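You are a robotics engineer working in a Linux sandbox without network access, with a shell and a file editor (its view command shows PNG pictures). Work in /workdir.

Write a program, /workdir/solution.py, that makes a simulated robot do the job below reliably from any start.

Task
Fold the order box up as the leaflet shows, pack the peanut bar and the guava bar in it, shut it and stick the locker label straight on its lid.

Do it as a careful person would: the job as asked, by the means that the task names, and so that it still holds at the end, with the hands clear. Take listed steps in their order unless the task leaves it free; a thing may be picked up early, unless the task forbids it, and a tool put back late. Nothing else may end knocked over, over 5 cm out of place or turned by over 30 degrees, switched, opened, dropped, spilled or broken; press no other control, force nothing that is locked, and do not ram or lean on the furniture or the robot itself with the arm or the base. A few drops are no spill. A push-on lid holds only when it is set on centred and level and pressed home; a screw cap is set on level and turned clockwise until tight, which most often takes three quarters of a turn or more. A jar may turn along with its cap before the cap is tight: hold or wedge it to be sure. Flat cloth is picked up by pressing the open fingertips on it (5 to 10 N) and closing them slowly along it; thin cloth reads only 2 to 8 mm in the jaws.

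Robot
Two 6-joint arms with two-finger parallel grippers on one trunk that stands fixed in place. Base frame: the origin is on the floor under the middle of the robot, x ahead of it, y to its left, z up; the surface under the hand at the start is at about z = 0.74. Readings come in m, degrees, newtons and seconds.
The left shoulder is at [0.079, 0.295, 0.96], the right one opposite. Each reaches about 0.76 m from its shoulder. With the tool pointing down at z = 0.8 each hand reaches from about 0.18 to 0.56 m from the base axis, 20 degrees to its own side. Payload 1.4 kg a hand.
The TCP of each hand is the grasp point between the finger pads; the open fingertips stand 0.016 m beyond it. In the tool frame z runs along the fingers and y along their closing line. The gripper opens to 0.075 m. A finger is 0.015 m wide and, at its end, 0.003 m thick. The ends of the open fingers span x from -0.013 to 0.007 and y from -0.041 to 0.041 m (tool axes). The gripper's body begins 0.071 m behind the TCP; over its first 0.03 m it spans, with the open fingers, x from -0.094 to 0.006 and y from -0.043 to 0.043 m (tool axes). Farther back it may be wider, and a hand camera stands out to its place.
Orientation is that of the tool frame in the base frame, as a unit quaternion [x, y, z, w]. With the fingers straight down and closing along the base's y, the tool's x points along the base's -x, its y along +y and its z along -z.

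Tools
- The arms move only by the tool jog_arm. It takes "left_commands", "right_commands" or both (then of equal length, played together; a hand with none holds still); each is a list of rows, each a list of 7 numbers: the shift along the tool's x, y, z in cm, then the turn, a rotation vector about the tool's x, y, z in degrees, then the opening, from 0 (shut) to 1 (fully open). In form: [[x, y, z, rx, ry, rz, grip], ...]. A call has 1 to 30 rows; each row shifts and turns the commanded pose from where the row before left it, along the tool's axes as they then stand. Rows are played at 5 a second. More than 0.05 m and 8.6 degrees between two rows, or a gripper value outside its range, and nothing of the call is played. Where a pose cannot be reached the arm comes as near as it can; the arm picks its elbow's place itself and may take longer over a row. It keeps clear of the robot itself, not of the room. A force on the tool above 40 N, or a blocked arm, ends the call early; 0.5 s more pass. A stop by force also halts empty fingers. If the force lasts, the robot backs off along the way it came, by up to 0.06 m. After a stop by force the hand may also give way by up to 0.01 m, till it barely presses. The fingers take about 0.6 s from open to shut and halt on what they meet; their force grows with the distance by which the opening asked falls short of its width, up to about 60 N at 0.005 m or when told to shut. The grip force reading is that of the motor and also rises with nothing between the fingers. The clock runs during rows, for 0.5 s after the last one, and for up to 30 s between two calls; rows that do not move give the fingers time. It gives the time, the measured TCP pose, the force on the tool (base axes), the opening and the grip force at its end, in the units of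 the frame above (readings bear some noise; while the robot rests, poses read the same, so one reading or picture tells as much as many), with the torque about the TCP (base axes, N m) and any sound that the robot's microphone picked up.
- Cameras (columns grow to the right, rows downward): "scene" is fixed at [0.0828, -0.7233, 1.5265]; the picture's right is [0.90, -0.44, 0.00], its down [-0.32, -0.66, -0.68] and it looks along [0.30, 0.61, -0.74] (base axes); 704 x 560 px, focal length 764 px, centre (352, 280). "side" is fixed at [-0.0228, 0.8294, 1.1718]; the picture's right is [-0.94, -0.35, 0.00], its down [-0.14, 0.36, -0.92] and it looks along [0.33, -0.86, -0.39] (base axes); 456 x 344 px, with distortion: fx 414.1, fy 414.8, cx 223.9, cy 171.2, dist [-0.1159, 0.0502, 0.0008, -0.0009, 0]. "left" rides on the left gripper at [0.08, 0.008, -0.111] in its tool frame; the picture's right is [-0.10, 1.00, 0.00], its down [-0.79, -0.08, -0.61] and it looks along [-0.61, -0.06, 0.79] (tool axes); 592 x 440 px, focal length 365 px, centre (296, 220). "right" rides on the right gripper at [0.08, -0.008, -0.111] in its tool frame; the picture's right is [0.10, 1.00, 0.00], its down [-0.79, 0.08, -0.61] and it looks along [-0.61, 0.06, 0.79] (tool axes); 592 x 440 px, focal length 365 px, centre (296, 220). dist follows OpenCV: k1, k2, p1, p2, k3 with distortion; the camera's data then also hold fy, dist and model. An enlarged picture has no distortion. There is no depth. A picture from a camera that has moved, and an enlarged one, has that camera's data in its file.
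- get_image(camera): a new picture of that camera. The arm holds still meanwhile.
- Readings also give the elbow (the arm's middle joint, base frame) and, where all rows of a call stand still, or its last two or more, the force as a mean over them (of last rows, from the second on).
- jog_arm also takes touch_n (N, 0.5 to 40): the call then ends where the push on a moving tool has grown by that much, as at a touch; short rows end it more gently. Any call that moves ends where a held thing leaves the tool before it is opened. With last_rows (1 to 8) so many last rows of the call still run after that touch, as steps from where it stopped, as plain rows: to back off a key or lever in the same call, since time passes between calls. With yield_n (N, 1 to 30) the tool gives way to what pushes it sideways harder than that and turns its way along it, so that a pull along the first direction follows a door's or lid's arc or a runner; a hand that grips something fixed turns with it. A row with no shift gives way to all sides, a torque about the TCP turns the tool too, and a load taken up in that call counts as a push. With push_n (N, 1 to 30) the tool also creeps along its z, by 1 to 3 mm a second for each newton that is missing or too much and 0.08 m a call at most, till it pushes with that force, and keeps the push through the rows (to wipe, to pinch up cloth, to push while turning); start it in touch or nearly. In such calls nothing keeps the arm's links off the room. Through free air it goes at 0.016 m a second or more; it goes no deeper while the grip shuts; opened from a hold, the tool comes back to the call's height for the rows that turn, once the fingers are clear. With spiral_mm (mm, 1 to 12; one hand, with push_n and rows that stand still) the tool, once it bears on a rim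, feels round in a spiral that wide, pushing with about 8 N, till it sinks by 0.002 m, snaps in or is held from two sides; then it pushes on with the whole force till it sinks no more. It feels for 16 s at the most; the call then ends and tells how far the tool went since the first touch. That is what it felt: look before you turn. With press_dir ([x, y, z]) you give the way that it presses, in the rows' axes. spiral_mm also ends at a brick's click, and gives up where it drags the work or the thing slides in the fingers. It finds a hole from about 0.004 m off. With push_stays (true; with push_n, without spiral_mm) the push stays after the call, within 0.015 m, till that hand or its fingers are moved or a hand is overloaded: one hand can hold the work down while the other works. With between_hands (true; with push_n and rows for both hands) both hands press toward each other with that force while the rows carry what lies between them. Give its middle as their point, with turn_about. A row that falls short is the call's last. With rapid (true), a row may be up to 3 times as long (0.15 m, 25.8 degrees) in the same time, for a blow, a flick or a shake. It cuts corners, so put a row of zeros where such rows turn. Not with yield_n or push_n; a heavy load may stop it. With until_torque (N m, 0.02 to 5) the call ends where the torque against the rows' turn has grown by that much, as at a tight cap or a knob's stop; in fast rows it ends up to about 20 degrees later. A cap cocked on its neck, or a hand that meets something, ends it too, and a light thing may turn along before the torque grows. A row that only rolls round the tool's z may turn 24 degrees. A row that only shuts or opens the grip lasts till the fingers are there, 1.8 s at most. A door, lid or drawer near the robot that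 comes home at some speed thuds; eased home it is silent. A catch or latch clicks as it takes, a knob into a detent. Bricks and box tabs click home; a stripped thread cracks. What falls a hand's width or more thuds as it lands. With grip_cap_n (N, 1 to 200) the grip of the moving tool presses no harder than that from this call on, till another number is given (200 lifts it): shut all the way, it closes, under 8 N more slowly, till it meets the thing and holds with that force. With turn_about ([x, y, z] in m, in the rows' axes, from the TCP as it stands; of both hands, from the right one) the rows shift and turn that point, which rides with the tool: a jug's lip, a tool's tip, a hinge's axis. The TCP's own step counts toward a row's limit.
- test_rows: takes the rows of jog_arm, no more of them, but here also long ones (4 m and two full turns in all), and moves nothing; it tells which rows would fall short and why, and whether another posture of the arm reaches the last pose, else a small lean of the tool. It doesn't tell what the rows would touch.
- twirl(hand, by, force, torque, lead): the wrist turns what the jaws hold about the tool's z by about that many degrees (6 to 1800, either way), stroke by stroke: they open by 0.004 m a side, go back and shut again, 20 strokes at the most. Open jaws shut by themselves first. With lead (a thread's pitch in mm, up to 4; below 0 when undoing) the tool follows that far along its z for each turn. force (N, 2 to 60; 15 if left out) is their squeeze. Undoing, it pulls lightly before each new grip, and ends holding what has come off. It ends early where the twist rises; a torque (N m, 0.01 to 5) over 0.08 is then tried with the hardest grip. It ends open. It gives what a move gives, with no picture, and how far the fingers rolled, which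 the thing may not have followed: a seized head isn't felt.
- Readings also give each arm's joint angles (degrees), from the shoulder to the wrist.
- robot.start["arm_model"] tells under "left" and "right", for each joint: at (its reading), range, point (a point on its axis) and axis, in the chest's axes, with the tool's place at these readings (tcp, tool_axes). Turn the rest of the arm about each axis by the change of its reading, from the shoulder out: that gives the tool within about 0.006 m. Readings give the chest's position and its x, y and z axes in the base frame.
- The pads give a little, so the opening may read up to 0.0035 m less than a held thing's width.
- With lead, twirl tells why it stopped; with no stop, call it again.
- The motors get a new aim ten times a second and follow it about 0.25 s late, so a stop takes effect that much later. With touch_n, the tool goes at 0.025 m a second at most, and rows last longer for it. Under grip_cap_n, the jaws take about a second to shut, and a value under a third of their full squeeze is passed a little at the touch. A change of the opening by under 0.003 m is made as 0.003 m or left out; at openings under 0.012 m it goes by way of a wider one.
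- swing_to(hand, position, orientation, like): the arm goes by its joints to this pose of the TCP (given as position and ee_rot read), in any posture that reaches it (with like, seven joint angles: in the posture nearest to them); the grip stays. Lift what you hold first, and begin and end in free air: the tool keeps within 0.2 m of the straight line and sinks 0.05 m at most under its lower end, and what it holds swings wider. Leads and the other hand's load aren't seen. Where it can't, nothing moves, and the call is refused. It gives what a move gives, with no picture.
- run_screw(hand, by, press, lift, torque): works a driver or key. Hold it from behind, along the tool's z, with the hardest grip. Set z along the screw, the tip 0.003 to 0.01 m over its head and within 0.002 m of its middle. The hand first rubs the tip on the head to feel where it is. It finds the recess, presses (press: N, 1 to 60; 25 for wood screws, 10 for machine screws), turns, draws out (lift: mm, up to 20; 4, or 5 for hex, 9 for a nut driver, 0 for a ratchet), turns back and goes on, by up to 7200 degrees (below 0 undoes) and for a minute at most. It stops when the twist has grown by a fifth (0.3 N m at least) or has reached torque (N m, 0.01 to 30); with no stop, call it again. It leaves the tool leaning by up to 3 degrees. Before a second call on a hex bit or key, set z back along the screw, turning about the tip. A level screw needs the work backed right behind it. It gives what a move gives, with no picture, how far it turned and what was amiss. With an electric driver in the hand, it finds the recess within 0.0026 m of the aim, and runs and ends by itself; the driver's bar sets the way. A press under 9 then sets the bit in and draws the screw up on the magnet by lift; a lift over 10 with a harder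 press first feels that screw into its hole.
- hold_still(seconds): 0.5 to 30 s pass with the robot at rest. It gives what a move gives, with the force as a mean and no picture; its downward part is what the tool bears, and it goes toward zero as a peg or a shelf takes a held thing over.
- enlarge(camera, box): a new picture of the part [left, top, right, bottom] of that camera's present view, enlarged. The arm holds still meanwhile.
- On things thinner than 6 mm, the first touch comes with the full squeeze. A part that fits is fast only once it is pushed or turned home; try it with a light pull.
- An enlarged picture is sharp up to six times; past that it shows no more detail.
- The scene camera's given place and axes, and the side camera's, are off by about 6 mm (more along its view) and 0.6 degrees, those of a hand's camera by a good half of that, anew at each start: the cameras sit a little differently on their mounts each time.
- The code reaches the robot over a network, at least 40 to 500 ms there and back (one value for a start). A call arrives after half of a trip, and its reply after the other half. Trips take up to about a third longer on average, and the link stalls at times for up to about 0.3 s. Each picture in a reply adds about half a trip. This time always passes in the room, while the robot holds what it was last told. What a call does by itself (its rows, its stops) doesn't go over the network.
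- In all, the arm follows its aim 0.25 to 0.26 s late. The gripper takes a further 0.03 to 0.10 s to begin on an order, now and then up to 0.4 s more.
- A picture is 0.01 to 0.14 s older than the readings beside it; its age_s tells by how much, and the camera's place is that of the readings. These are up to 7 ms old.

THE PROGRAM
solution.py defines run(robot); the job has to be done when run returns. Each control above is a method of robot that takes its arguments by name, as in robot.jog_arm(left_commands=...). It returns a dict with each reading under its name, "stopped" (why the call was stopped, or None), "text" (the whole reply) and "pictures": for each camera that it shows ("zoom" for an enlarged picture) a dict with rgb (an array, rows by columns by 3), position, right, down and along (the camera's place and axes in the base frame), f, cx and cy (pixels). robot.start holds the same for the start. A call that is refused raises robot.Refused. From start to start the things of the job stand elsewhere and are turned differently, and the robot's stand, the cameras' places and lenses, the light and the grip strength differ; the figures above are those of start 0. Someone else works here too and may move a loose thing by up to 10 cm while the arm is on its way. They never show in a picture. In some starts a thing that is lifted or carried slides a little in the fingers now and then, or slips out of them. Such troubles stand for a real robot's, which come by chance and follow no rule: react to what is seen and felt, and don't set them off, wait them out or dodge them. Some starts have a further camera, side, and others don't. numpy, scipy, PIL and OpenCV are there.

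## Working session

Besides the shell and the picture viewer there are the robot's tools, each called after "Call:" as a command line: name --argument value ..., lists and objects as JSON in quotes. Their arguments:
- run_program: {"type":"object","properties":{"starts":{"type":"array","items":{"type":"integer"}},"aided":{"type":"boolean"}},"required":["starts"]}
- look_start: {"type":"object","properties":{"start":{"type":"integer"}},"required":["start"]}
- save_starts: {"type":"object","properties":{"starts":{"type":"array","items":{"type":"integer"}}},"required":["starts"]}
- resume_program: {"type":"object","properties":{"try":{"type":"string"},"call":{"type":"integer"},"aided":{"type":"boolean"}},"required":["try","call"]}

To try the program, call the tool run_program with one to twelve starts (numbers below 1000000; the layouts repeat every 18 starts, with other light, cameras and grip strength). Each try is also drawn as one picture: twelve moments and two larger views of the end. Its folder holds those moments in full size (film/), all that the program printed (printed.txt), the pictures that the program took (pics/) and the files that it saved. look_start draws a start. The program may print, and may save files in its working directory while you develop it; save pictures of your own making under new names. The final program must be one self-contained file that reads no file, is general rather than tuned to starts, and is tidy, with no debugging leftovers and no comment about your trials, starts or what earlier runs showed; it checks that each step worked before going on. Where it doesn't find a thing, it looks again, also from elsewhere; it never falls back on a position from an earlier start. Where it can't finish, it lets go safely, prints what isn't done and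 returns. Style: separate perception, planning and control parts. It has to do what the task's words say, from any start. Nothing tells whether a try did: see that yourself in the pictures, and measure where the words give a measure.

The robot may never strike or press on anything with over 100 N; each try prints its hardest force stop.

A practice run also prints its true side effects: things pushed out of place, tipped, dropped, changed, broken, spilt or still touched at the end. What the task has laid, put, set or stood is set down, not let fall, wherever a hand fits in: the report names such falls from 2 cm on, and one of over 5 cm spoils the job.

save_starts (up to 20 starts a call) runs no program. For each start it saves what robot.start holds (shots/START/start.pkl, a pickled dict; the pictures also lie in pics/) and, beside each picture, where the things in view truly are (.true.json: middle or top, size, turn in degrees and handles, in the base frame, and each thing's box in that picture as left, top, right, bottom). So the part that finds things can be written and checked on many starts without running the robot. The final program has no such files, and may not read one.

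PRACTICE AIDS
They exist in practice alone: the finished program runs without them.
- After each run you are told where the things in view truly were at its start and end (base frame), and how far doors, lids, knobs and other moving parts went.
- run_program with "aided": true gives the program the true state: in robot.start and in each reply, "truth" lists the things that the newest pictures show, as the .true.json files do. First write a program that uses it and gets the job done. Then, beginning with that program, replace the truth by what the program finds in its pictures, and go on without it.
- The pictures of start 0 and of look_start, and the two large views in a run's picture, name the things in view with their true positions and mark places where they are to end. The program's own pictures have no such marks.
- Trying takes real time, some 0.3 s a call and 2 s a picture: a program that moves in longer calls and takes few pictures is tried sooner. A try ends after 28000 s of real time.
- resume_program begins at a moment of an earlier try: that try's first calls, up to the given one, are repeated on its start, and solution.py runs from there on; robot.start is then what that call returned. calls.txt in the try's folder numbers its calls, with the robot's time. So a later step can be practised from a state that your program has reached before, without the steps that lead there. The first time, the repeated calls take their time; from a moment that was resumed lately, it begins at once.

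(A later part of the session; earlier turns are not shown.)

```bash
cd /workdir && python3 sm.py 088 0 3
```

```text
S0: [0]; spot scene guava bar None; edge 0.180 leaflet 660,-124,2.0; box 339,11,18.6; cal 1.28 1.8,5.0,0.3,-0.1,-0.7 -9.6,-5.1,2.1,0.1,-0.6 G 1.0,2.8,-0.2; spot scene guava bar None; edge 0.188 leaflet 671,-151,2.0; [1]; #65 bar_shifts L c0.6; spot left peanut bar 411,257,-78.6 E-1.4,-0.9,-0.4; spot scene peanut bar None; spot side peanut bar 438,359,-0.7 E-0.3,0.5,-0.5; box 347,11,18.8; #83 first_folds R c1.6; TILT8 bottom=8; TILT34 bottom=34 front=51; box 365,33,4.2 bottom=0 front=47 back=30; [2]; #116 front_wall_folds L c0.4; front=138 lfe=-7 rfe=-7; front=141 lfe=-13 rfe=-13; front=145 lfe=-22(!-10) rfe=-22; front=148 lfe=-30 rfe=-30; front=89 lfe=-17 rfe=-17; [3]; #153 back_wall_folds L c3.2; back=141(!133) lid=2(!13) lbe=-10(!90) rbe=-10(!-2); back=146 lbe=-20 rbe=-20; back=149 lbe=-30 rbe=-30; back=90 lbe=-18 rbe=-18(!-25); **13@362 stopped in row 11 (left hand): limit at 40 N ; **15@461 the guava bar slipped out of the fingers; **19@675 the label doesn't stay where it is; **19@700 the label doesn't stay where it is; **19@700 EXC; FINAL label 1,-2,58 yaw 13 tilt 2 lw=99 lt=93 li=86 rw=101; 1286s real 2271 cpu 104 pics 369
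S1: [0]; edge 0.182 leaflet 611,214,-14.0; box 242,161,-11.2; shot failed ('right', -20, (10, 5), 0.17) 40.11,0.13; shot failed ('right', -90, (0, 0), 0.08) 19.50,0.09; shot failed ('right', -90, (-20, 25), 0.04) 38.25,0.15; shot failed ('right', -50, (20, 0), 0.03) 55.76,0.35; shot failed ('right', 0, (-25, 0), 0.05) 57.36,0.50; shot failed ('right', 60, (15, 20), 0.08) 67.53,0.43; shot failed ('right', 80, (-10, 10), 0.03) 44.80,0.40; shot failed ('right', -20, (10, 5), 0.17) 52.97,0.17; shot failed ('right', -90, (0, 0), 0.08) 34.61,0.16; shot failed ('right', -90, (-20, 25), 0.04) 46.41,0.19; shot failed ('right', -50, (20, 0), 0.03) 62.56,0.38; shot failed ('right', 0, (-25, 0), 0.05) 59.97,0.52; shot failed ('right', 60, (15, 20), 0.08) 63.98,0.40; shot failed ('right', 80, (-10, 10), 0.03) 37.34,0.33; shot failed ('right', -20, (10, 5), 0.17) 53.06,0.17; shot failed ('right', -90, (0, 0), 0.08) 21.79,0.10; shot failed ('right', -90, (-20, 25), 0.04) 41.23,0.15; shot failed ('right', -50, (20, 0), 0.03) 48.18,0.30; shot failed ('right', 0, (-25, 0), 0.05) 62.56,0.52; shot failed ('right', 60, (15, 20), 0.08) 70.47,0.44; **0@90 the hands' cameras don't show the flat box; edge 0.178 leaflet 611,214,-14.0; shot failed ('right', -20, (10, 5), 0.17) 41.57,0.13; shot failed ('right', -90, (0, 0), 0.08) 25.57,0.12; shot failed ('right', -90, (-20, 25), 0.04) 67.63,0.29; shot failed ('right', -50, (20, 0), 0.03) 64.71,0.40; shot failed ('right', 0, (-25, 0), 0.05) 62.47,0.52; shot failed ('right', 60, (15, 20), 0.08) 71.56,0.46; shot failed ('right', -20, (10, 5), 0.17) 25.69,0.09; shot failed ('right', -90, (0, 0), 0.08) 34.95,0.15; shot failed ('right', -90, (-20, 25), 0.04) 50.28,0.20; shot failed ('right', -50, (20, 0), 0.03) 66.66,0.41; shot failed ('right', 0, (-25,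 0), 0.05) 61.95,0.53; shot failed ('right', 60, (15, 20), 0.08) 59.61,0.37; shot failed ('right', 80, (-10, 10), 0.03) 42.75,0.38; shot failed ('right', -20, (10, 5), 0.17) 37.69,0.12; shot failed ('right', -90, (0, 0), 0.08) 33.55,0.14; shot failed ('right', -90, (-20, 25), 0.04) 36.86,0.15; shot failed ('right', -50, (20, 0), 0.03) 53.23,0.31; shot failed ('right', 0, (-25, 0), 0.05) 61.73,0.50; shot failed ('right', 60, (15, 20), 0.08) 56.35,0.35; shot failed ('right', 80, (-10, 10), 0.03) 47.05,0.38; **0@175 the hands' cameras don't show the flat box; edge 0.178 leaflet 612,216,-14.0; shot failed ('right', -20, (10, 5), 0.17) 57.98,0.19; shot failed ('right', -90, (0, 0), 0.08) 24.01,0.11; shot failed ('right', -90, (-20, 25), 0.04) 30.59,0.12; shot failed ('right', -50, (20, 0), 0.03) 61.50,0.37; shot failed ('right', 60, (15, 20), 0.08) 63.78,0.41; shot failed ('right', 80, (-10, 10), 0.03) 43.57,0.39; shot failed ('right', -20, (10, 5), 0.17) 51.93,0.17; shot failed ('right', -90, (0, 0), 0.08) 23.94,0.11; shot failed ('right', -90, (-20, 25), 0.04) 42.36,0.16; shot failed ('right', -50, (20, 0), 0.03) 63.46,0.38; shot failed ('right', 0, (-25, 0), 0.05) 69.77,0.57; shot failed ('right', 60, (15, 20), 0.08) 69.62,0.43; shot failed ('right', 80, (-10, 10), 0.03) 49.17,0.40; shot failed ('right', -20, (10, 5), 0.17) 57.04,0.19; shot failed ('right', -90, (0, 0), 0.08) 24.41,0.11; shot failed ('right', -90, (-20, 25), 0.04) 74.10,0.27; shot failed ('right', -50, (20, 0), 0.03) 61.41,0.36; shot failed ('right', 0, (-25, 0), 0.05) 64.04,0.52; shot failed ('right', 60, (15, 20), 0.08) 65.94,0.41; **0@260 the hands' cameras don't show the flat box; **0@260 EXC; 462s real 499 cpu 18 pics 150
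S6: [0]; edge 0.172 leaflet 640,150,18.0; box 393,47,8.8; shot failed ('right', -20, (10, 5), 0.17) 714.03,0.97; shot failed ('right', -50, (20, 0), 0.03) 279.29,0.96; cal 1.05 1.0,-0.8,0.2,-0.2,-0.7 10.5,-5.2,-2.5,-0.1,-0.8 G -1.6,-2.2,-0.3; spot scene guava bar 487,389,-68.5 E-2.1,2.4,1.8; edge 0.184 leaflet 639,146,17.0; [1]; #57 bar_shifts L c5.8; spot left peanut bar 291,337,-31.4 E0.1,-0.8,-0.1; spot scene peanut bar 346,420,0.2 E-1.9,0.4,0.5; box 381,62,8.6; #73 slide_blank L c0.6; #73 beside R c0.6; box 370,83,-3.2; #83 slide_blank L c0.5; #83 beside R c0.6; box 362,87,-5.9; #92 first_folds L c3.2; box 364,88,-6.8 TILT7 bottom=7; TILT34 bottom=34 front=51; box 366,83,-1.6 bottom=0 front=46 back=29; [2]; #127 front_wall_folds L c0.3; front=137 lfe=-6 rfe=-6; front=141 lfe=-13 rfe=-13; front=144 lfe=-20 rfe=-20; front=147 lfe=-28 rfe=-28; front=88 lfe=-13 rfe=-13(!-8); [3]; #165 back_wall_folds R c3.1; back=142 lbe=-10(!-2) rbe=-10; back=146 lfe=-16? lbe=-21 rbe=-21; back=149 lbe=-31 rbe=-31; back=90 lfe=-13 lbe=-20 rbe=-20(!-25); **19@659 out of reach; **19@671 out of reach; **19@686 out of reach; **19@686 EXC; FINAL label 11,-356,73 yaw -35 tilt 0 rw=102; 1319s real 2316 cpu 109 pics 346
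S7: [0]; spot scene guava bar None; edge 0.222 leaflet 745,-71,8.0; shot failed ('left', -20, (10, 5), 0.17) 345.54,0.97; shot failed ('left', -50, (20, 0), 0.03) 266.53,0.95; box 374,-114,-14.6; cal 0.87 3.2,0.7,-3.9,0.1,-0.4 -5.7,0.1,1.1,-0.1,-0.4 G 1.8,-2.6,-0.1; spot scene guava bar None; edge 0.240 leaflet 737,-47,10.0; [1]; #61 bar_shifts L c0.6; spot left peanut bar 371,250,76.5 E0.0,2.4,-0.3; spot scene peanut bar 403,357,0.7 E-1.5,1.3,0.9; box 376,-115,-14.7; #78 bar_shifts L c1.1; spot left guava bar 537,125,24.4 E-0.6,2.8,0.6; spot scene guava bar None; spot side guava bar 553,239,0.7 E-0.1,1.6,-0.1; #98 slide_blank L c0.5; #98 beside R c0.6; box 386,-55,-11.9; #108 slide_blank L c0.5; #108 beside R c0.6; box 396,5,-9.0; #118 first_folds L c2.3 ARM:17@25; TILT7 bottom=7; box 398,6,-9.0 TILT34 bottom=34 front=51; box 377,23,-3.1 bottom=0 front=46 back=29; [2]; #154 front_wall_folds R c0.3; front=139 lfe=-9 rfe=-9; front=142 lfe=-16 rfe=-16; front=147 lfe=-28 rfe=-28(!-22); front=152 lfe=-48(!-36) rfe=-48(!134); front=94 lfe=-39 rfe=-39; [3]; #191 back_wall_folds R c3.1; box 363,29,-7.8 back=136(!130) lid=1(!10) lbe=-2(!11); box 358,30,-9.2 rbe=-4(!9); box 354,31,-10.5 back=139 lbe=-6; box 346,33,-12.8 E4.5,0.7,1.9 front=94(!101) lfe=-44? rfe=-36? rbe=-6(!4); box 340,34,-14.9 lfe=-39? rfe=-40?; back=140 lbe=-9; lbe=-12 rbe=-12; back=144 lbe=-15 rbe=-15; box 338,35,-15.5 back=130 lbe=-4 rbe=-4; **14@514 the peanut bar isn't in the fingers; **18@678 the tuck flap isn't inside the front wall; **18@707 the box doesn't stay where it is; **18@736 the box doesn't stay where it is; **18@736 EXC; 1191s real 2136 cpu 121 pics 402
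S8: [0]; spot scene guava bar None; edge 0.176 leaflet 534,69,-1.0; box 252,41,-6.7; cal 0.79 -18.2,1.2,1.1,-0.2,-0.1 15.4,-1.5,-1.6,-0.2,-0.9 G -0.8,1.8,0.2; spot scene guava bar None; edge 0.146 leaflet 704,290,-18.0; [1]; #64 bar_shifts L c0.6; spot left guava bar 475,247,-32.5 E-0.0,1.1,0.4; spot scene guava bar 439,359,0.0 E-0.1,1.9,0.8; #81 slide_blank L c0.5; #81 beside R c0.8; box 319,34,-7.8; #91 slide_blank L c0.5; #91 beside R c0.6; box 324,32,-7.5; #100 first_folds L c2.8; TILT4 bottom=4; TILT36 bottom=36 front=49; box 347,29,-3.4 TILT12 bottom=12 front=47 back=12; [2]; #135 front_wall_folds L c0.1; TILT12; #141 front_wall_folds L c1.5; bottom=0 back=25; front=138 lfe=-7 rfe=-7; front=142 lfe=-14 rfe=-14; front=146 lfe=-25 rfe=-25(!-20); front=150 lfe=-39 rfe=-39(!-31); front=92 lfe=-30 rfe=-30; [3]; #179 back_wall_folds R c3.1; look 0.44 box 348,36,-3.5 E0.9,7.2,0.3 TILT12 bottom=12(!1) back=13; box 347,28,-3.6 bottom=0 back=24?; back=140 lbe=-7 rbe=-7; back=144 lbe=-15 rbe=-15; back=147 lbe=-24(!-18) rbe=-24; back=89 lbe=-15 rbe=-15; **19@750 out of reach; **19@760 EXC; FINAL label 2,-0,57 yaw -9 tilt 2 lw=102 rw=101; 1295s real 2416 cpu 106 pics 362
S11: [0]; edge 0.284 leaflet 798,95,-3.0; shot failed ('left', -20, (10, 5), 0.17) 338.54,0.92; box 440,111,-34.4; shot failed ('right', -20, (10, 5), 0.17) 789.31,0.95; shot failed ('right', -50, (20, 0), 0.03) 225.45,0.92; cal 1.30 -3.3,8.5,-2.4,-0.2,-1.1 7.0,0.3,-9.1,0.5,-1.2 G -11.6,1.0,0.1; edge 0.276 leaflet 795,77,-2.0; [1]; #55 first_folds L c0.8; box 437,88,-33.7; TILT7 bottom=7; TILT35 bottom=35 front=50; box 383,91,-6.2 bottom=0 front=46 back=30; [2]; why -19 left (1, 20, 38) step 0 -52,-4,86,-37,13,58 own 7 -11; why -20 left (1, 20, -38) step 0 -67,7,72,-31,23,46 own 7 -11; **2@88 no arm reaches there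; why -19 left (1, 20, 38) step 0 -52,-5,86,-37,13,58 own 7 -11; why -20 left (1, 20, -38) step 0 -67,7,72,-31,23,46 own 7 -11; **2@96 no arm reaches there; why -19 left (1, 20, 38) step 0 -52,-5,86,-37,13,58 own 7 -11; why -19 left (1, 20, -38) step 0 -67,7,72,-31,23,46 own 7 -11; **2@100 no arm reaches there; **2@100 EXC; 207s real 380 cpu 38 pics 62
S12: [0]; edge 0.288 leaflet 801,96,-8.0; box 398,141,11.4; shot failed ('right', -20, (10, 5), 0.17) 807.79,0.97; shot failed ('right', -50, (20, 0), 0.03) 247.56,0.95; cal 0.88 2.6,-3.6,-1.2,-0.4,-0.6 -12.0,4.5,1.0,0.5,-0.6 G 5.4,0.3,0.1; edge 0.294 leaflet 809,97,-7.0; [1]; #56 slide_blank L c0.6; #56 beside R c0.5; box 407,139,11.6; box 432,95,0.6; #66 slide_blank L c0.5; #66 beside R c0.6; box 444,66,-6.7; #76 first_folds L c3.0 ARM:12@25; box 445,68,-6.5 TILT3 bottom=3; TILT36 bottom=36 front=48; box 380,39,-0.9 bottom=0 front=45 back=27; [2]; #112 front_wall_folds R c0.3; front=138 lfe=-8 rfe=-8; front=142 lfe=-16 rfe=-16; front=146 lfe=-27(!-22) rfe=-27; front=152 lfe=-46(!-34) rfe=-46(!130); front=94 lfe=-39 rfe=-39; [3]; #149 back_wall_folds L c6.5 lw:1@3; back=140 lid=3 lbe=-8 rbe=-8; back=144 lbe=-18 rbe=-18; back=148 lbe=-28 rbe=-28; box 377,39,0.4 back=89 lbe=-17 rbe=-17; **14@429 the peanut bar slipped out of the fingers; **19@705 the label isn't seen; **19@754 the label isn't seen; **19@754 EXC; FINAL label 162,-207,-2 yaw 15 tilt 180 rw=102; 1324s real 2201 cpu 85 pics 388
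S17: [0]; spot scene label None; spot side label None; spot right label None; spot right label None; spot scene peanut bar None; edge 0.180 leaflet 668,198,-3.0; box 335,23,-3.3; cal 0.94 10.1,-1.3,-1.2,-0.2,0.1 -4.5,0.7,0.7,-0.1,-0.4 G 0.1,2.6,-0.1; spot scene label None; spot side label 405,-240,0.9 E0.9,-6.1,5.1; spot scene peanut bar None; spot side peanut bar 214,396,10.2 E-3.7,0.6,0.3; edge 0.172 leaflet 662,204,-3.0; [1]; #78 bar_shifts L c0.7; spot left guava bar 433,344,-70.5 E-2.9,1.7,0.6; spot scene guava bar 435,419,0.0 E-2.4,2.4,0.2; box 329,25,-3.1; #94 slide_blank L c0.5; #94 beside R c0.7; box 353,80,-6.9; #104 first_folds L c2.4 ARM:16@25; TILT4 bottom=4; TILT34 bottom=34 front=50; box 365,97,-3.0 bottom=0 front=47 back=29; [2]; #138 front_wall_folds R c0.3; front=139 lfe=-8 rfe=-8; front=143 lfe=-17 rfe=-17; front=147 lfe=-29 rfe=-29; front=88 lfe=-14 rfe=-14; [3]; #170 back_wall_folds R c5.3 rw:4@3; back=139 lid=3 lbe=-5 rbe=-5; back=143 lbe=-14 rbe=-14; back=147 lbe=-24 rbe=-24; back=89 lbe=-16(!-23) rbe=-16; **12@413 the side wall sprang back; **12@485 the side wall sprang back; **12@525 the side wall sprang back; **12@525 EXC; 897s real 1571 cpu 94 pics 296
```

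```bash
cd /workdir && python3 sm.py 088 4 13 0 6 7 8 12 17 | sed -e 's/\*\*1[4-9]@.*//'
```

```text
S0: [4]; #190 ear_folds L c1.1; back=77? lbe=90 lw=-4; [5]; #204 ear_folds L c1.2 lbe:2@10; lw=0?; front=83? lid=-1? lfe=93 lw=-4; [6]; #218 ear_folds R c1.0; box 374,34,5.7 back=74? lw=0? rbe=85; [7]; #237 ear_folds R c0.4; lw=-4; lw=0? rfe=94; [8]; [9]; [10]; [11]; [12]; #251 side_lifts L c0.2; lo=23; #271 front_wall_folds L c-0.3; front=85; #280 back_wall_folds L c1.4; box 375,35,5.7 lw=-4; back=90; #296 side_rolls L c7.9 lid:3@10 lw:3@9 tuck:1@14; lw=0?; box 377,33,5.7 front=87? back=86? lfe=90 lw=-4 lo=90 lt=78(!33) li=101(!66); #312 top_presses L 10 c0.5; back=88 lfe=90(!97); heard: click, click; lfe=90(!101) lbe=90(!97) lt=89(!63) li=90(!110); [13]; #326 side_lifts R c0.2; box 377,39,5.5 ro=21?; #344 side_rolls R c0.9; stopped in row 11 (left hand): the force on the tool passed ; **13@362 stopped in row 11 (left hand): limit at 40 N ; stopped in row 3 (right hand): the held thing left the tool; box 376,47,6.1 rfe=90 rbe=78? ro=90 rt=70 ri=110?; #374 box_returns L c0.0; box 382,31,0.4; #387 side_rolls R c0.5; lt=94 li=86; lw=0? rbe=90(!79) rt=78 ri=101; #407 top_presses R 10 c0.5; li=90?; heard: click, click; front=89 back=89 rfe=90(!84) rt=89 ri=90; 
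S6: [4]; #202 box_returns L c0.0; box 388,92,0.1 back=88; #218 ear_folds L c1.6 lw:5@7; lfe=-16?; box 400,85,-7.3 back=81? lfe=-13 lbe=78; [5]; #240 box_returns L c0.0; lw=3; box 385,91,-0.4; #256 ear_folds L c0.5; lfe=-16?; lfe=-13 lw=0?; front=83 lfe=95; [6]; #274 ear_folds R c1.3; lw=3; box 383,93,-1.2 back=75? rbe=92; [7]; #295 ear_folds R c1.0 rbe:2@10; lw=0? rfe=94; [8]; #307 ear_folds L c2.8 lfe:-5@4; lw=3; lfe=91 lbe=92; [9]; [10]; [11]; [12]; #327 side_lifts L c0.2; lw=0?; lo=24; #346 front_wall_folds L c-0.3; front=86; #355 front_wall_folds L c-0.3; front=88; #364 back_wall_folds L c2.1; lw=3; back=90; #380 side_rolls L c2.3 tuck:-1@14; lbe=90 lo=90 lt=78(!58) li=101(!58); #396 top_presses L 10 c0.5; heard: click, click; lfe=90(!129) lbe=90(!116) lt=89 li=90; [13]; #410 side_lifts R c0.9; ro=25; #430 side_rolls R c1.2; lt=94 li=86; rfe=90(!95) ro=90 rt=78 ri=101; #453 top_presses R 10 c0.5; lt=90? li=90?; heard: click, click; rfe=90(!128) rbe=90(!115) rt=89(!75) ri=90(!104); 
S7: [4]; #256 box_returns L c11.0 lid:-14@2 tuck:-11@0; look 0.50 back=84(!131); box 383,28,0.6 back=82; #276 ear_folds L c1.9 lw:4@7; front=92?; back=75? lbe=92; [5]; #297 ear_folds L c1.1 margin5; front=84? lfe=94; [6]; #309 ear_folds R c1.2; box 383,29,0.1 rbe=93; [7]; #329 ear_folds R c0.7 margin7; back=74?; front=86? rfe=91; [8]; [9]; [10]; [11]; [12]; #341 side_lifts L c0.2; lo=24; #362 front_wall_folds L c-0.3; box 381,28,0.3; #371 back_wall_folds R c1.9; back=85; #387 back_wall_folds R c3.4; #396 side_rolls L c1.9; box 384,30,0.3; heard: click, click; box 383,27,0.2 lfe=90(!98) lo=90 lt=81 li=98; #419 top_presses L 10 c0.5; front=88 back=88; box 385,29,0.4 lfe=90(!108) lbe=90(!107) lt=89(!77) li=90(!104); [13]; #435 side_lifts R c0.2; ro=16 rt=15; #452 side_rolls R c0.5; lt=92; stopped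 in row 13 (right hand): the held thing left the tool; heard: click, click; look 0.25 E5.3,3.2,1.8 TILT23 li=86 rbe=90 ro=90 rt=81 ri=98; #481 top_presses R 10 c0.5; stopped in row 4 (right hand): the held thing left the tool; box 386,23,-1.8 li=90?; box 390,24,-0.6 rfe=90(!82) rt=91(!73) ri=88(!103); 
S8: [4]; #222 box_returns L c0.0; box 385,41,0.2; #237 ear_folds L c2.3; front=90?; box 354,34,8.8 back=87? lbe=24 lw=-80(!1) lo=-3; lw=-80(!0) lo=0?; #271 box_returns L c0.0; front=92 lw=-80(!0) lo=-3; box 384,41,0.5 front=90 lw=-80(!0); #285 ear_folds L c0.7 lfe:5@8; lw=1? lo=0?; back=85? lw=-80(!0); back=78? lbe=94 lw=-80(!6) lo=-3; [5]; #304 ear_folds L c0.3; lw=1? lo=0?; front=86 lfe=91; [6]; #325 ear_folds R c1.2; lw=-80(!1); lw=-80(!0); lw=0? rbe=93; [7]; #344 ear_folds R c0.9 margin8; front=85? rfe=89; [8]; [9]; [10]; [11]; [12]; #357 side_lifts L c0.2; lo=24; #378 back_wall_folds R c1.8; back=89; #394 side_rolls L c2.4; heard: click, click; front=88? lbe=90 lw=-80(!0) lo=90 lt=81(!69) li=98(!110); #417 top_presses L 10 c0.5; box 386,41,0.8 lw=-80(!0); lfe=90(!121) lbe=90(!119) lw=-80(!0) lt=89(!73) li=90(!107); [13]; #433 side_lifts R c0.8; lw=-80(!0); lw=-80(!0); lw=-80(!0) ro=22; #452 side_rolls R c2.4 feeder:7@1; lw=-80(!0); lw=-80(!0); heard: click, click; lw=0? rbe=90 ro=90 rt=81 ri=98; #475 top_presses R 10 c0.5; rfe=90(!83) rbe=90(!83) rt=89(!73) ri=91(!104); 
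S12: [4]; #186 ear_folds L c1.6 lw:5@13; box 367,33,3.6 E7.3,0.1,-2.5 lfe=-39(!-57) lbe=12(!25) lw=-81(!0) lo=-3; box 360,32,5.8 back=88? lw=-81(!1); #209 box_returns L c0.0; lw=-81(!1) lo=0?; box 383,34,-0.1 lw=-81(!1); #223 ear_folds L c0.5 lfe:4@9; lw=2?; back=86? lw=-81(!2) lo=-3; box 378,33,1.6 back=78? lbe=99 lw=-81(!2); [5]; #243 ear_folds L c1.0 lbe:2@11; lw=2?; front=89? lfe=96; [6]; #255 ear_folds R c4.3 feeder:5@1; lw=-81(!2); lbe=99(!93) lw=1?; rbe=93; [7]; #276 ear_folds R c0.7; front=86? rfe=91; [8]; [9]; [10]; [11]; [12]; #289 side_lifts L c0.2; back=79 lo=0?; lid=0?; lo=24; #309 back_wall_folds L c2.0; lw=-81(!1); back=90 lw=-81(!3); #325 side_rolls L c2.1 ARM:16@12; lw=3?; front=88? lfe=90(!97) lbe=90(!98) lw=-81(!3) lo=90 lt=78 li=101; #341 top_presses L 10 c0.5; lw=-81(!1); heard: click, click; lfe=90(!120) lbe=90(!103) lw=-81(!1) lt=89 li=90(!103); [13]; #356 side_lifts R c0.9; lw=-81(!1); lw=-81(!0); box 379,35,1.5 lw=-81(!0) ro=22; #374 side_rolls R c0.7; lw=-81(!1); lw=-81(!0); heard: click, click; lw=1? rbe=90 ro=90 rt=82(!64) ri=97(!110); #397 top_presses R 10 c0.5; front=89 rfe=90(!84); rfe=90(!84) rt=90(!69) ri=89(!110); 
S17: [4]; #207 box_returns L c0.0; rbe=-18?; box 384,105,-0.2; #222 ear_folds L c1.3; rbe=-16; back=87?; box 401,93,-10.9 back=82? lbe=48; lw=12(!0); #254 box_returns L c0.0; box 385,104,-0.3 front=86; #269 ear_folds L c7.9 lw:-3@5; lid=-0?; back=77? lbe=90; [5]; #287 ear_folds L c-0.2; front=83 lfe=94; [6]; #300 ear_folds R c0.9; box 399,106,3.7 front=78? rfe=-13(!3) rbe=82; [7]; #321 ear_folds R c0.0; front=82?; rfe=90; [8]; [9]; [10]; #335 ear_folds R c2.1 rfe:-6@4; front=83? rbe=97; [11]; [12]; #349 side_lifts L c0.2; lw=15?; lo=24; #370 front_wall_folds L c-0.3; front=85; #379 back_wall_folds L c1.0; back=89; #395 side_rolls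 L c3.2 lw:2@10 tuck:2@13; left hand out of reach, approached as far as the arm can: ro; stopped in row 9 (left hand): the held thing left the tool; box 398,110,6.1 back=87? lw=52(!13) lo=66 lt=30 li=68; **12@413 the side wall sprang back; back=83? lo=52(!58) li=64 rfe=87? rbe=99?; #423 front_wall_folds L c0.3; back=74(!82) lbe=87? lw=49? rbe=97; lo=50?; #437 back_wall_folds L c1.0; lw=52 lt=22? li=69? rfe=89(!95); back=83 lw=27(!55) lo=45? lt=18? li=76?; #453 back_wall_folds L c1.2; lfe=96? li=66; li=77?; back=87 lw=17(!28) lo=42?; #469 side_rolls L c5.7 lw:5@9 li:-7@18; lid=3? lt=29(!16) li=66(!78); front=88? back=85? lfe=90(!98) lbe=81 lo=24 lt=24 li=57; **12@485 the side wall sprang back; #495 back_wall_folds L c0.7; back=89 lt=21? li=60?; #509 side_rolls L c7.3 lw:0@9 tuck:1@15 li:-1@19; lt=24 li=57; back=85?; **12@525 the side wall sprang back; **12@525 EXC; 897s real 1571 cpu 94 pics 296
```

```bash
cd /workdir && python3 sm.py 088 14 19 0 6 7 8 12
```

```text
S0: **13@362 stopped in row 11 (left hand): limit at 40 N ; [14]; spot scene peanut bar None; spot side peanut bar 438,359,-0.6 E-0.5,0.6,-0.4; spot scene guava bar None; spot side guava bar 298,348,-67.8 E-0.8,0.6,-0.6; #429 bar_packs L c1.8 rt:4@11 ri:3@11; spot left peanut bar 439,359,-0.3 E0.6,0.8,-0.1; in box True -0,-31,9 yaw -0 tilt 0; [15]; spot scene guava bar None; spot side guava bar 298,348,-67.7 E-0.8,0.6,-0.5; #452 bar_shifts L c0.5; spot left guava bar 298,346,-67.6 E-1.2,-1.0,-0.4; stopped in row 8 (left hand): the held thing left the tool; **15@461 the guava bar slipped out of the fingers; lw=-4; spot scene guava bar None; spot side guava bar 343,345,-46.2 E-0.5,0.4,-0.0; #473 bar_packs L c1.8 lt:4@11 li:3@11; spot left guava bar 341,344,-46.3 E-1.8,-1.2,-0.1; li=86; in box True 3,34,9 yaw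 -0 tilt 0; [16]; #490 wing_folds L 0 c1.4; lw=0? li=90?; box 380,31,-0.6 lw=-4; lw=103; [17]; #520 wing_folds R 0 c1.6; li=86; box 377,31,0.2; lw=99? rw=102; [18]; #554 tuck_folds R c0.6; lw=103 li=90?; tuck=69 lt=90?; #572 lid_shuts L 25 c0.9 front:2@8; lt=93 li=86; box 400,23,-1.4 back=91 lid=73 tuck=102(!113); box 396,26,-1.1 lid=91(!85) tuck=88(!135); [19]; #600 label_takes R c1.3; spot right label 272,-394,15.5 E4.7,0.5,-0.4; li=90?; #614 beside L c0.1; #626 label_rubs L 0 c0.0; box 401,33,-1.4 lid=91(!86); box 395,-19,-1.6 lid=91(!86) lw=99 li=86; spot scene label None; spot side label 398,-26,11.7 E2.6,-4.8,0.9; spot left label 399,-28,11.4 E4.3,-6.8,0.5; spot right label 394,-11,11.0 E-1.2,10.0,0.1; lid=91(!85) tuck=88(!94) lt=90? li=90?; #654 label_takes R c1.2; spot right label None; spot scene label 389,-36,11.1 E-6.2,-14.4,0.2; #660 label_takes L c0.2; spot left label None; spot scene label None; spot side label 377,14,11.9 E-17.6,35.1,1.1; #669 label_takes R c0.8; spot right label None; spot scene label 389,-37,11.5 E-5.7,-15.5,0.7; **19@675 the label doesn't stay where it is; lid=91(!85); #683 label_takes R c1.2; spot right label None; spot scene label 389,-36,11.1 E-6.2,-14.5,0.3; #689 label_takes L c0.2; spot left label None; spot scene label None; spot side label 377,14,11.9 E-17.6,35.1,1.1; #698 label_takes L c0.8 front:5@2; spot left label 385,-16,13.6 E-10.1,4.9,2.8; **19@700 the label doesn't stay where it is; **19@700 EXC; FINAL label 1,-2,58 yaw 13 tilt 2 lw=99 lt=93 li=86 rw=101; 1286s real 2271 cpu 104 pics 369
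S6: [14]; spot scene peanut bar 346,420,0.0 E-1.9,0.4,0.4; spot scene guava bar 489,388,-69.7 E-0.8,1.4,0.7; #470 bar_shifts L c1.7; spot left peanut bar 347,420,0.2 E-1.0,0.2,0.5; spot scene peanut bar 495,271,-0.4 E-0.3,0.8,-0.1; #482 bar_shifts L c1.0; spot left peanut bar 496,271,-0.6 E0.3,0.6,-0.2; spot scene peanut bar 498,270,-0.4 E-0.8,1.4,-0.1; #494 bar_packs L c20.2 lw:-13@0 rt:3@11 ri:3@11; spot left peanut bar 500,270,-0.2 E1.3,1.4,0.2; box 392,90,-11.9 lt=93; in box True 1,-29,9 yaw -0 tilt 0; [15]; #516 box_returns L c0.0; box 387,88,-1.0; spot scene guava bar 489,387,-69.7 E-0.8,1.4,0.6; #531 bar_packs L c1.9 lt:4@11 li:3@11; spot left guava bar 488,384,-69.4 E-1.5,-2.0,0.9; li=86; in box True 4,36,9 yaw -0 tilt 0; [16]; #548 wing_folds L 0 c3.3 margin0; li=90?; front=90 lw=94; [17]; #576 wing_folds R 0 c2.0; li=86; rw=102; [18]; #609 tuck_folds R c0.6; box 385,88,-1.4; tuck=69 lt=90? li=90?; #627 lid_shuts L 25 c0.8 front:3@8; lt=93 li=86; box 408,82,-3.4 lid=75 tuck=101(!152); box 405,84,-3.1 lid=91(!85) tuck=88(!149); [19]; #655 label_takes L c0.0; spot left label 403,-281,-37.4 E8.0,-8.9,1.0; left hand out of reach, approached as far as the arm can: ro; **19@659 out of reach; lid=91(!85) tuck=85?; #667 label_takes L c0.0; spot left label 403,-280,-37.6 E7.5,-7.2,0.8; left hand out of reach, approached as far as the arm can: ro; **19@671 out of reach; lid=91(!85); #679 label_takes L c0.0; spot left label 402,-279,-36.9 E6.4,-6.2,1.4; left hand out of reach, approached as far as the arm can: ro; **19@686 out of reach; **19@686 EXC; FINAL label 11,-356,73 yaw -35 tilt 0 rw=102; 1319s real 2316 cpu 109 pics 346
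S7: [14]; spot scene peanut bar 404,357,0.6 E-1.4,1.3,0.7; spot scene guava bar None; spot side guava bar None; spot left guava bar 552,242,0.7 E-0.9,4.7,-0.2; #508 bar_packs L c1.8 rt:4@11 ri:3@11; spot left peanut bar 406,360,0.7 E1.2,4.3,0.9; **14@514 the peanut bar isn't in the fingers; spot scene peanut bar 498,386,0.8 E-1.7,2.1,0.9; spot scene guava bar None; spot side guava bar None; spot left guava bar 552,241,0.7 E-0.9,4.2,-0.1; #531 bar_packs L c1.8 rt:3@11 ri:3@11; spot left peanut bar 496,389,0.7 E-3.5,5.0,0.8; in box True 5,-30,9 yaw 0 tilt 0; [15]; spot scene guava bar None; spot side guava bar None; spot left guava bar 552,241,1.0 E-0.6,4.1,0.1; #555 bar_packs L c1.9 lt:3@11 li:3@11; spot left guava bar 553,242,0.9 E0.3,4.7,0.0; li=86; in box True -2,32,9 yaw 0 tilt 0; [16]; #573 wing_folds L 0 c1.3; box 388,23,0.1 li=90?; box 386,23,-0.5 front=90; lw=103; [17]; #603 wing_folds R 0 c1.6; box 384,22,0.5 lid=-2 li=86; back=90? rw=103; [18]; #638 tuck_folds R c0.6; li=90?; box 384,26,0.2 tuck=69; #656 lid_shuts L 25 c1.1 front:1@8; li=86; box 404,14,-1.3 back=91 lid=62 tuck=101; **18@678 the tuck flap isn't inside the front wall; box 407,14,-1.5 lid=36(!63) tuck=69(!98) li=90?; #686 box_returns L c6.7 tuck:-17@1 lid:3@1; box 424,13,-3.9 lid=42 tuck=90(!66) li=86; #693 box_returns L c9.8 lid:-7@1 tuck:-16@1; box 439,4,-5.1 lid=51; #700 box_returns L c11.4 lid:-12@1 tuck:-13@1; box 461,1,-8.2 lid=38 tuck=96; **18@707 the box doesn't stay where it is; box 468,1,-10.1 lid=32 tuck=69(!100) li=90?; #715 box_returns L c4.8 tuck:-14@1; box 488,-2,-10.5 back=89? tuck=84(!71) li=86; #722 box_returns L c4.8 tuck:-14@1; box 506,-8,-10.8 lid=37; #729 box_returns L c6.0 tuck:-16@1; box 524,-17,-10.4; **18@736 the box doesn't stay where it is; **18@736 EXC; 1191s real 2136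 cpu 121 pics 402
S8: [14]; spot scene peanut bar 291,352,66.0 E-0.7,1.1,-0.2; spot scene guava bar 439,359,-0.0 E-0.2,1.9,0.8; #494 bar_packs L c1.8 rt:4@11 ri:3@11; spot left peanut bar 290,355,66.3 E-1.3,3.8,0.1; in box True 4,-34,9 yaw -1 tilt 0; [15]; spot scene guava bar 439,359,-0.0 E-0.2,1.9,0.8; #514 bar_packs L c1.8 lt:4@11 li:3@11; spot left guava bar 437,360,-0.3 E-2.1,2.2,0.6; box 389,41,0.7 lw=-80(!0); in box True 2,31,9 yaw -1 tilt 0; [16]; #531 wing_folds L -20 c11.3 lw:0@1; lw=0?; lw=-105(!0); lw=102; [17]; #565 wing_folds R 0 c2.0; the left forearm leant on something, up to 6 N; the left forearm leant on something, up to 5 N; the left forearm leant on something, up to 6 N; the left forearm leant on something, up to 6 N; box 388,53,3.3 front=91 back=91 lid=6? rw=48; lid=1?; #611 wing_folds R 0 c2.2; box 390,55,3.8 front=90 back=88? rw=66; #649 wing_folds R 0 c1.2; lid=-1; rw=102; [18]; #675 tuck_folds R c0.6; tuck=69; #693 lid_shuts L 25 c1.1 front:2@8 margin8; box 408,51,2.7 back=91 lid=79 tuck=99(!109); lid=91(!83) tuck=88(!102); [19]; #723 label_takes R c0.5; spot right label 449,-334,20.1 E0.1,-0.8,-0.1; lid=91(!84); #736 beside L c0.2; right hand out of reach, approached as far as the arm can: r; **19@750 out of reach; right hand out of reach, approached as far as the arm can: r; right hand out of reach, approached as far as the arm can: r; **19@760 EXC; FINAL label 2,-0,57 yaw -9 tilt 2 lw=102 rw=101; 1295s real 2416 cpu 106 pics 362
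S12: [14]; spot scene peanut bar 458,430,-17.5 E-0.1,1.6,0.4; spot scene guava bar 577,398,-64.4 E-0.2,1.0,0.5; #414 bar_packs L c1.8 rt:4@11 ri:3@11; spot left peanut bar 459,430,-17.2 E0.7,1.2,0.7; stopped in row 1 (left hand): the held thing left the tool; **14@429 the peanut bar slipped out of the fingers; back=88?; spot scene peanut bar 455,430,-16.3 E-0.6,0.8,0.5; spot scene guava bar 577,398,-64.4 E-0.2,1.0,0.4; #439 bar_packs L c1.8 rt:4@11 ri:3@11; spot left peanut bar 456,429,-16.3 E0.4,-0.0,0.6; back=90; in box True 4,-32,9 yaw -1 tilt 0; [15]; spot scene guava bar 577,398,-64.4 E-0.2,1.0,0.4; #457 bar_shifts L c0.9 margin6; spot left guava bar 575,398,-64.7 E-1.8,0.8,0.2; spot scene guava bar 553,388,-0.9 E-0.5,1.5,-0.1; #469 bar_packs L c1.8 lt:3@11 li:3@11; spot left guava bar 555,388,-0.7 E0.7,1.4,0.2; box 381,34,1.8 lw=-81(!1); in box True -2,31,9 yaw -1 tilt 0; [16]; #487 wing_folds L -20 c12.8 lw:-1@1; box 378,34,2.3 lw=0?; box 375,33,1.7 lw=-85(!0); lw=102; [17]; #523 wing_folds R 0 c2.6 feeder:11@1; box 372,33,1.0 rw=103; [18]; #558 tuck_folds L c0.3; box 370,32,0.4 tuck=69; #576 lid_shuts L 25 c0.8 front:3@8; box 391,24,-0.7 back=91 lid=75 tuck=101(!114); lid=91(!85) tuck=88(!115); [19]; #604 label_takes R c0.0; spot right label 569,-231,19.1 E3.5,1.3,-0.0; #618 beside L c0.1; #632 label_rubs L 0 c0.0; lid=91(!85) tuck=88(!94); box 385,-26,-1.3 lid=91(!86); spot scene label None; spot side label None; spot left label None; spot right label None; lid=91(!85) tuck=88(!95) lw=104?; #663 label_takes R c0.0; spot right label None; spot scene label None; spot side label None; spot right label None; spot right label None; spot right label None; spot right label None; spot right label None; spot left label None; spot left label None; spot left label None; spot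 left label None; spot left label None; spot left label None; **19@705 the label isn't seen; lid=91(!85); #713 label_takes R c0.0; spot right label None; spot scene label None; spot side label None; spot right label None; spot right label None; spot right label None; spot right label None; spot right label None; spot left label None; spot left label None; spot left label None; spot left label None; spot left label None; spot left label None; **19@754 the label isn't seen; **19@754 EXC; FINAL label 162,-207,-2 yaw 15 tilt 180 rw=102; 1324s real 2201 cpu 85 pics 388
```

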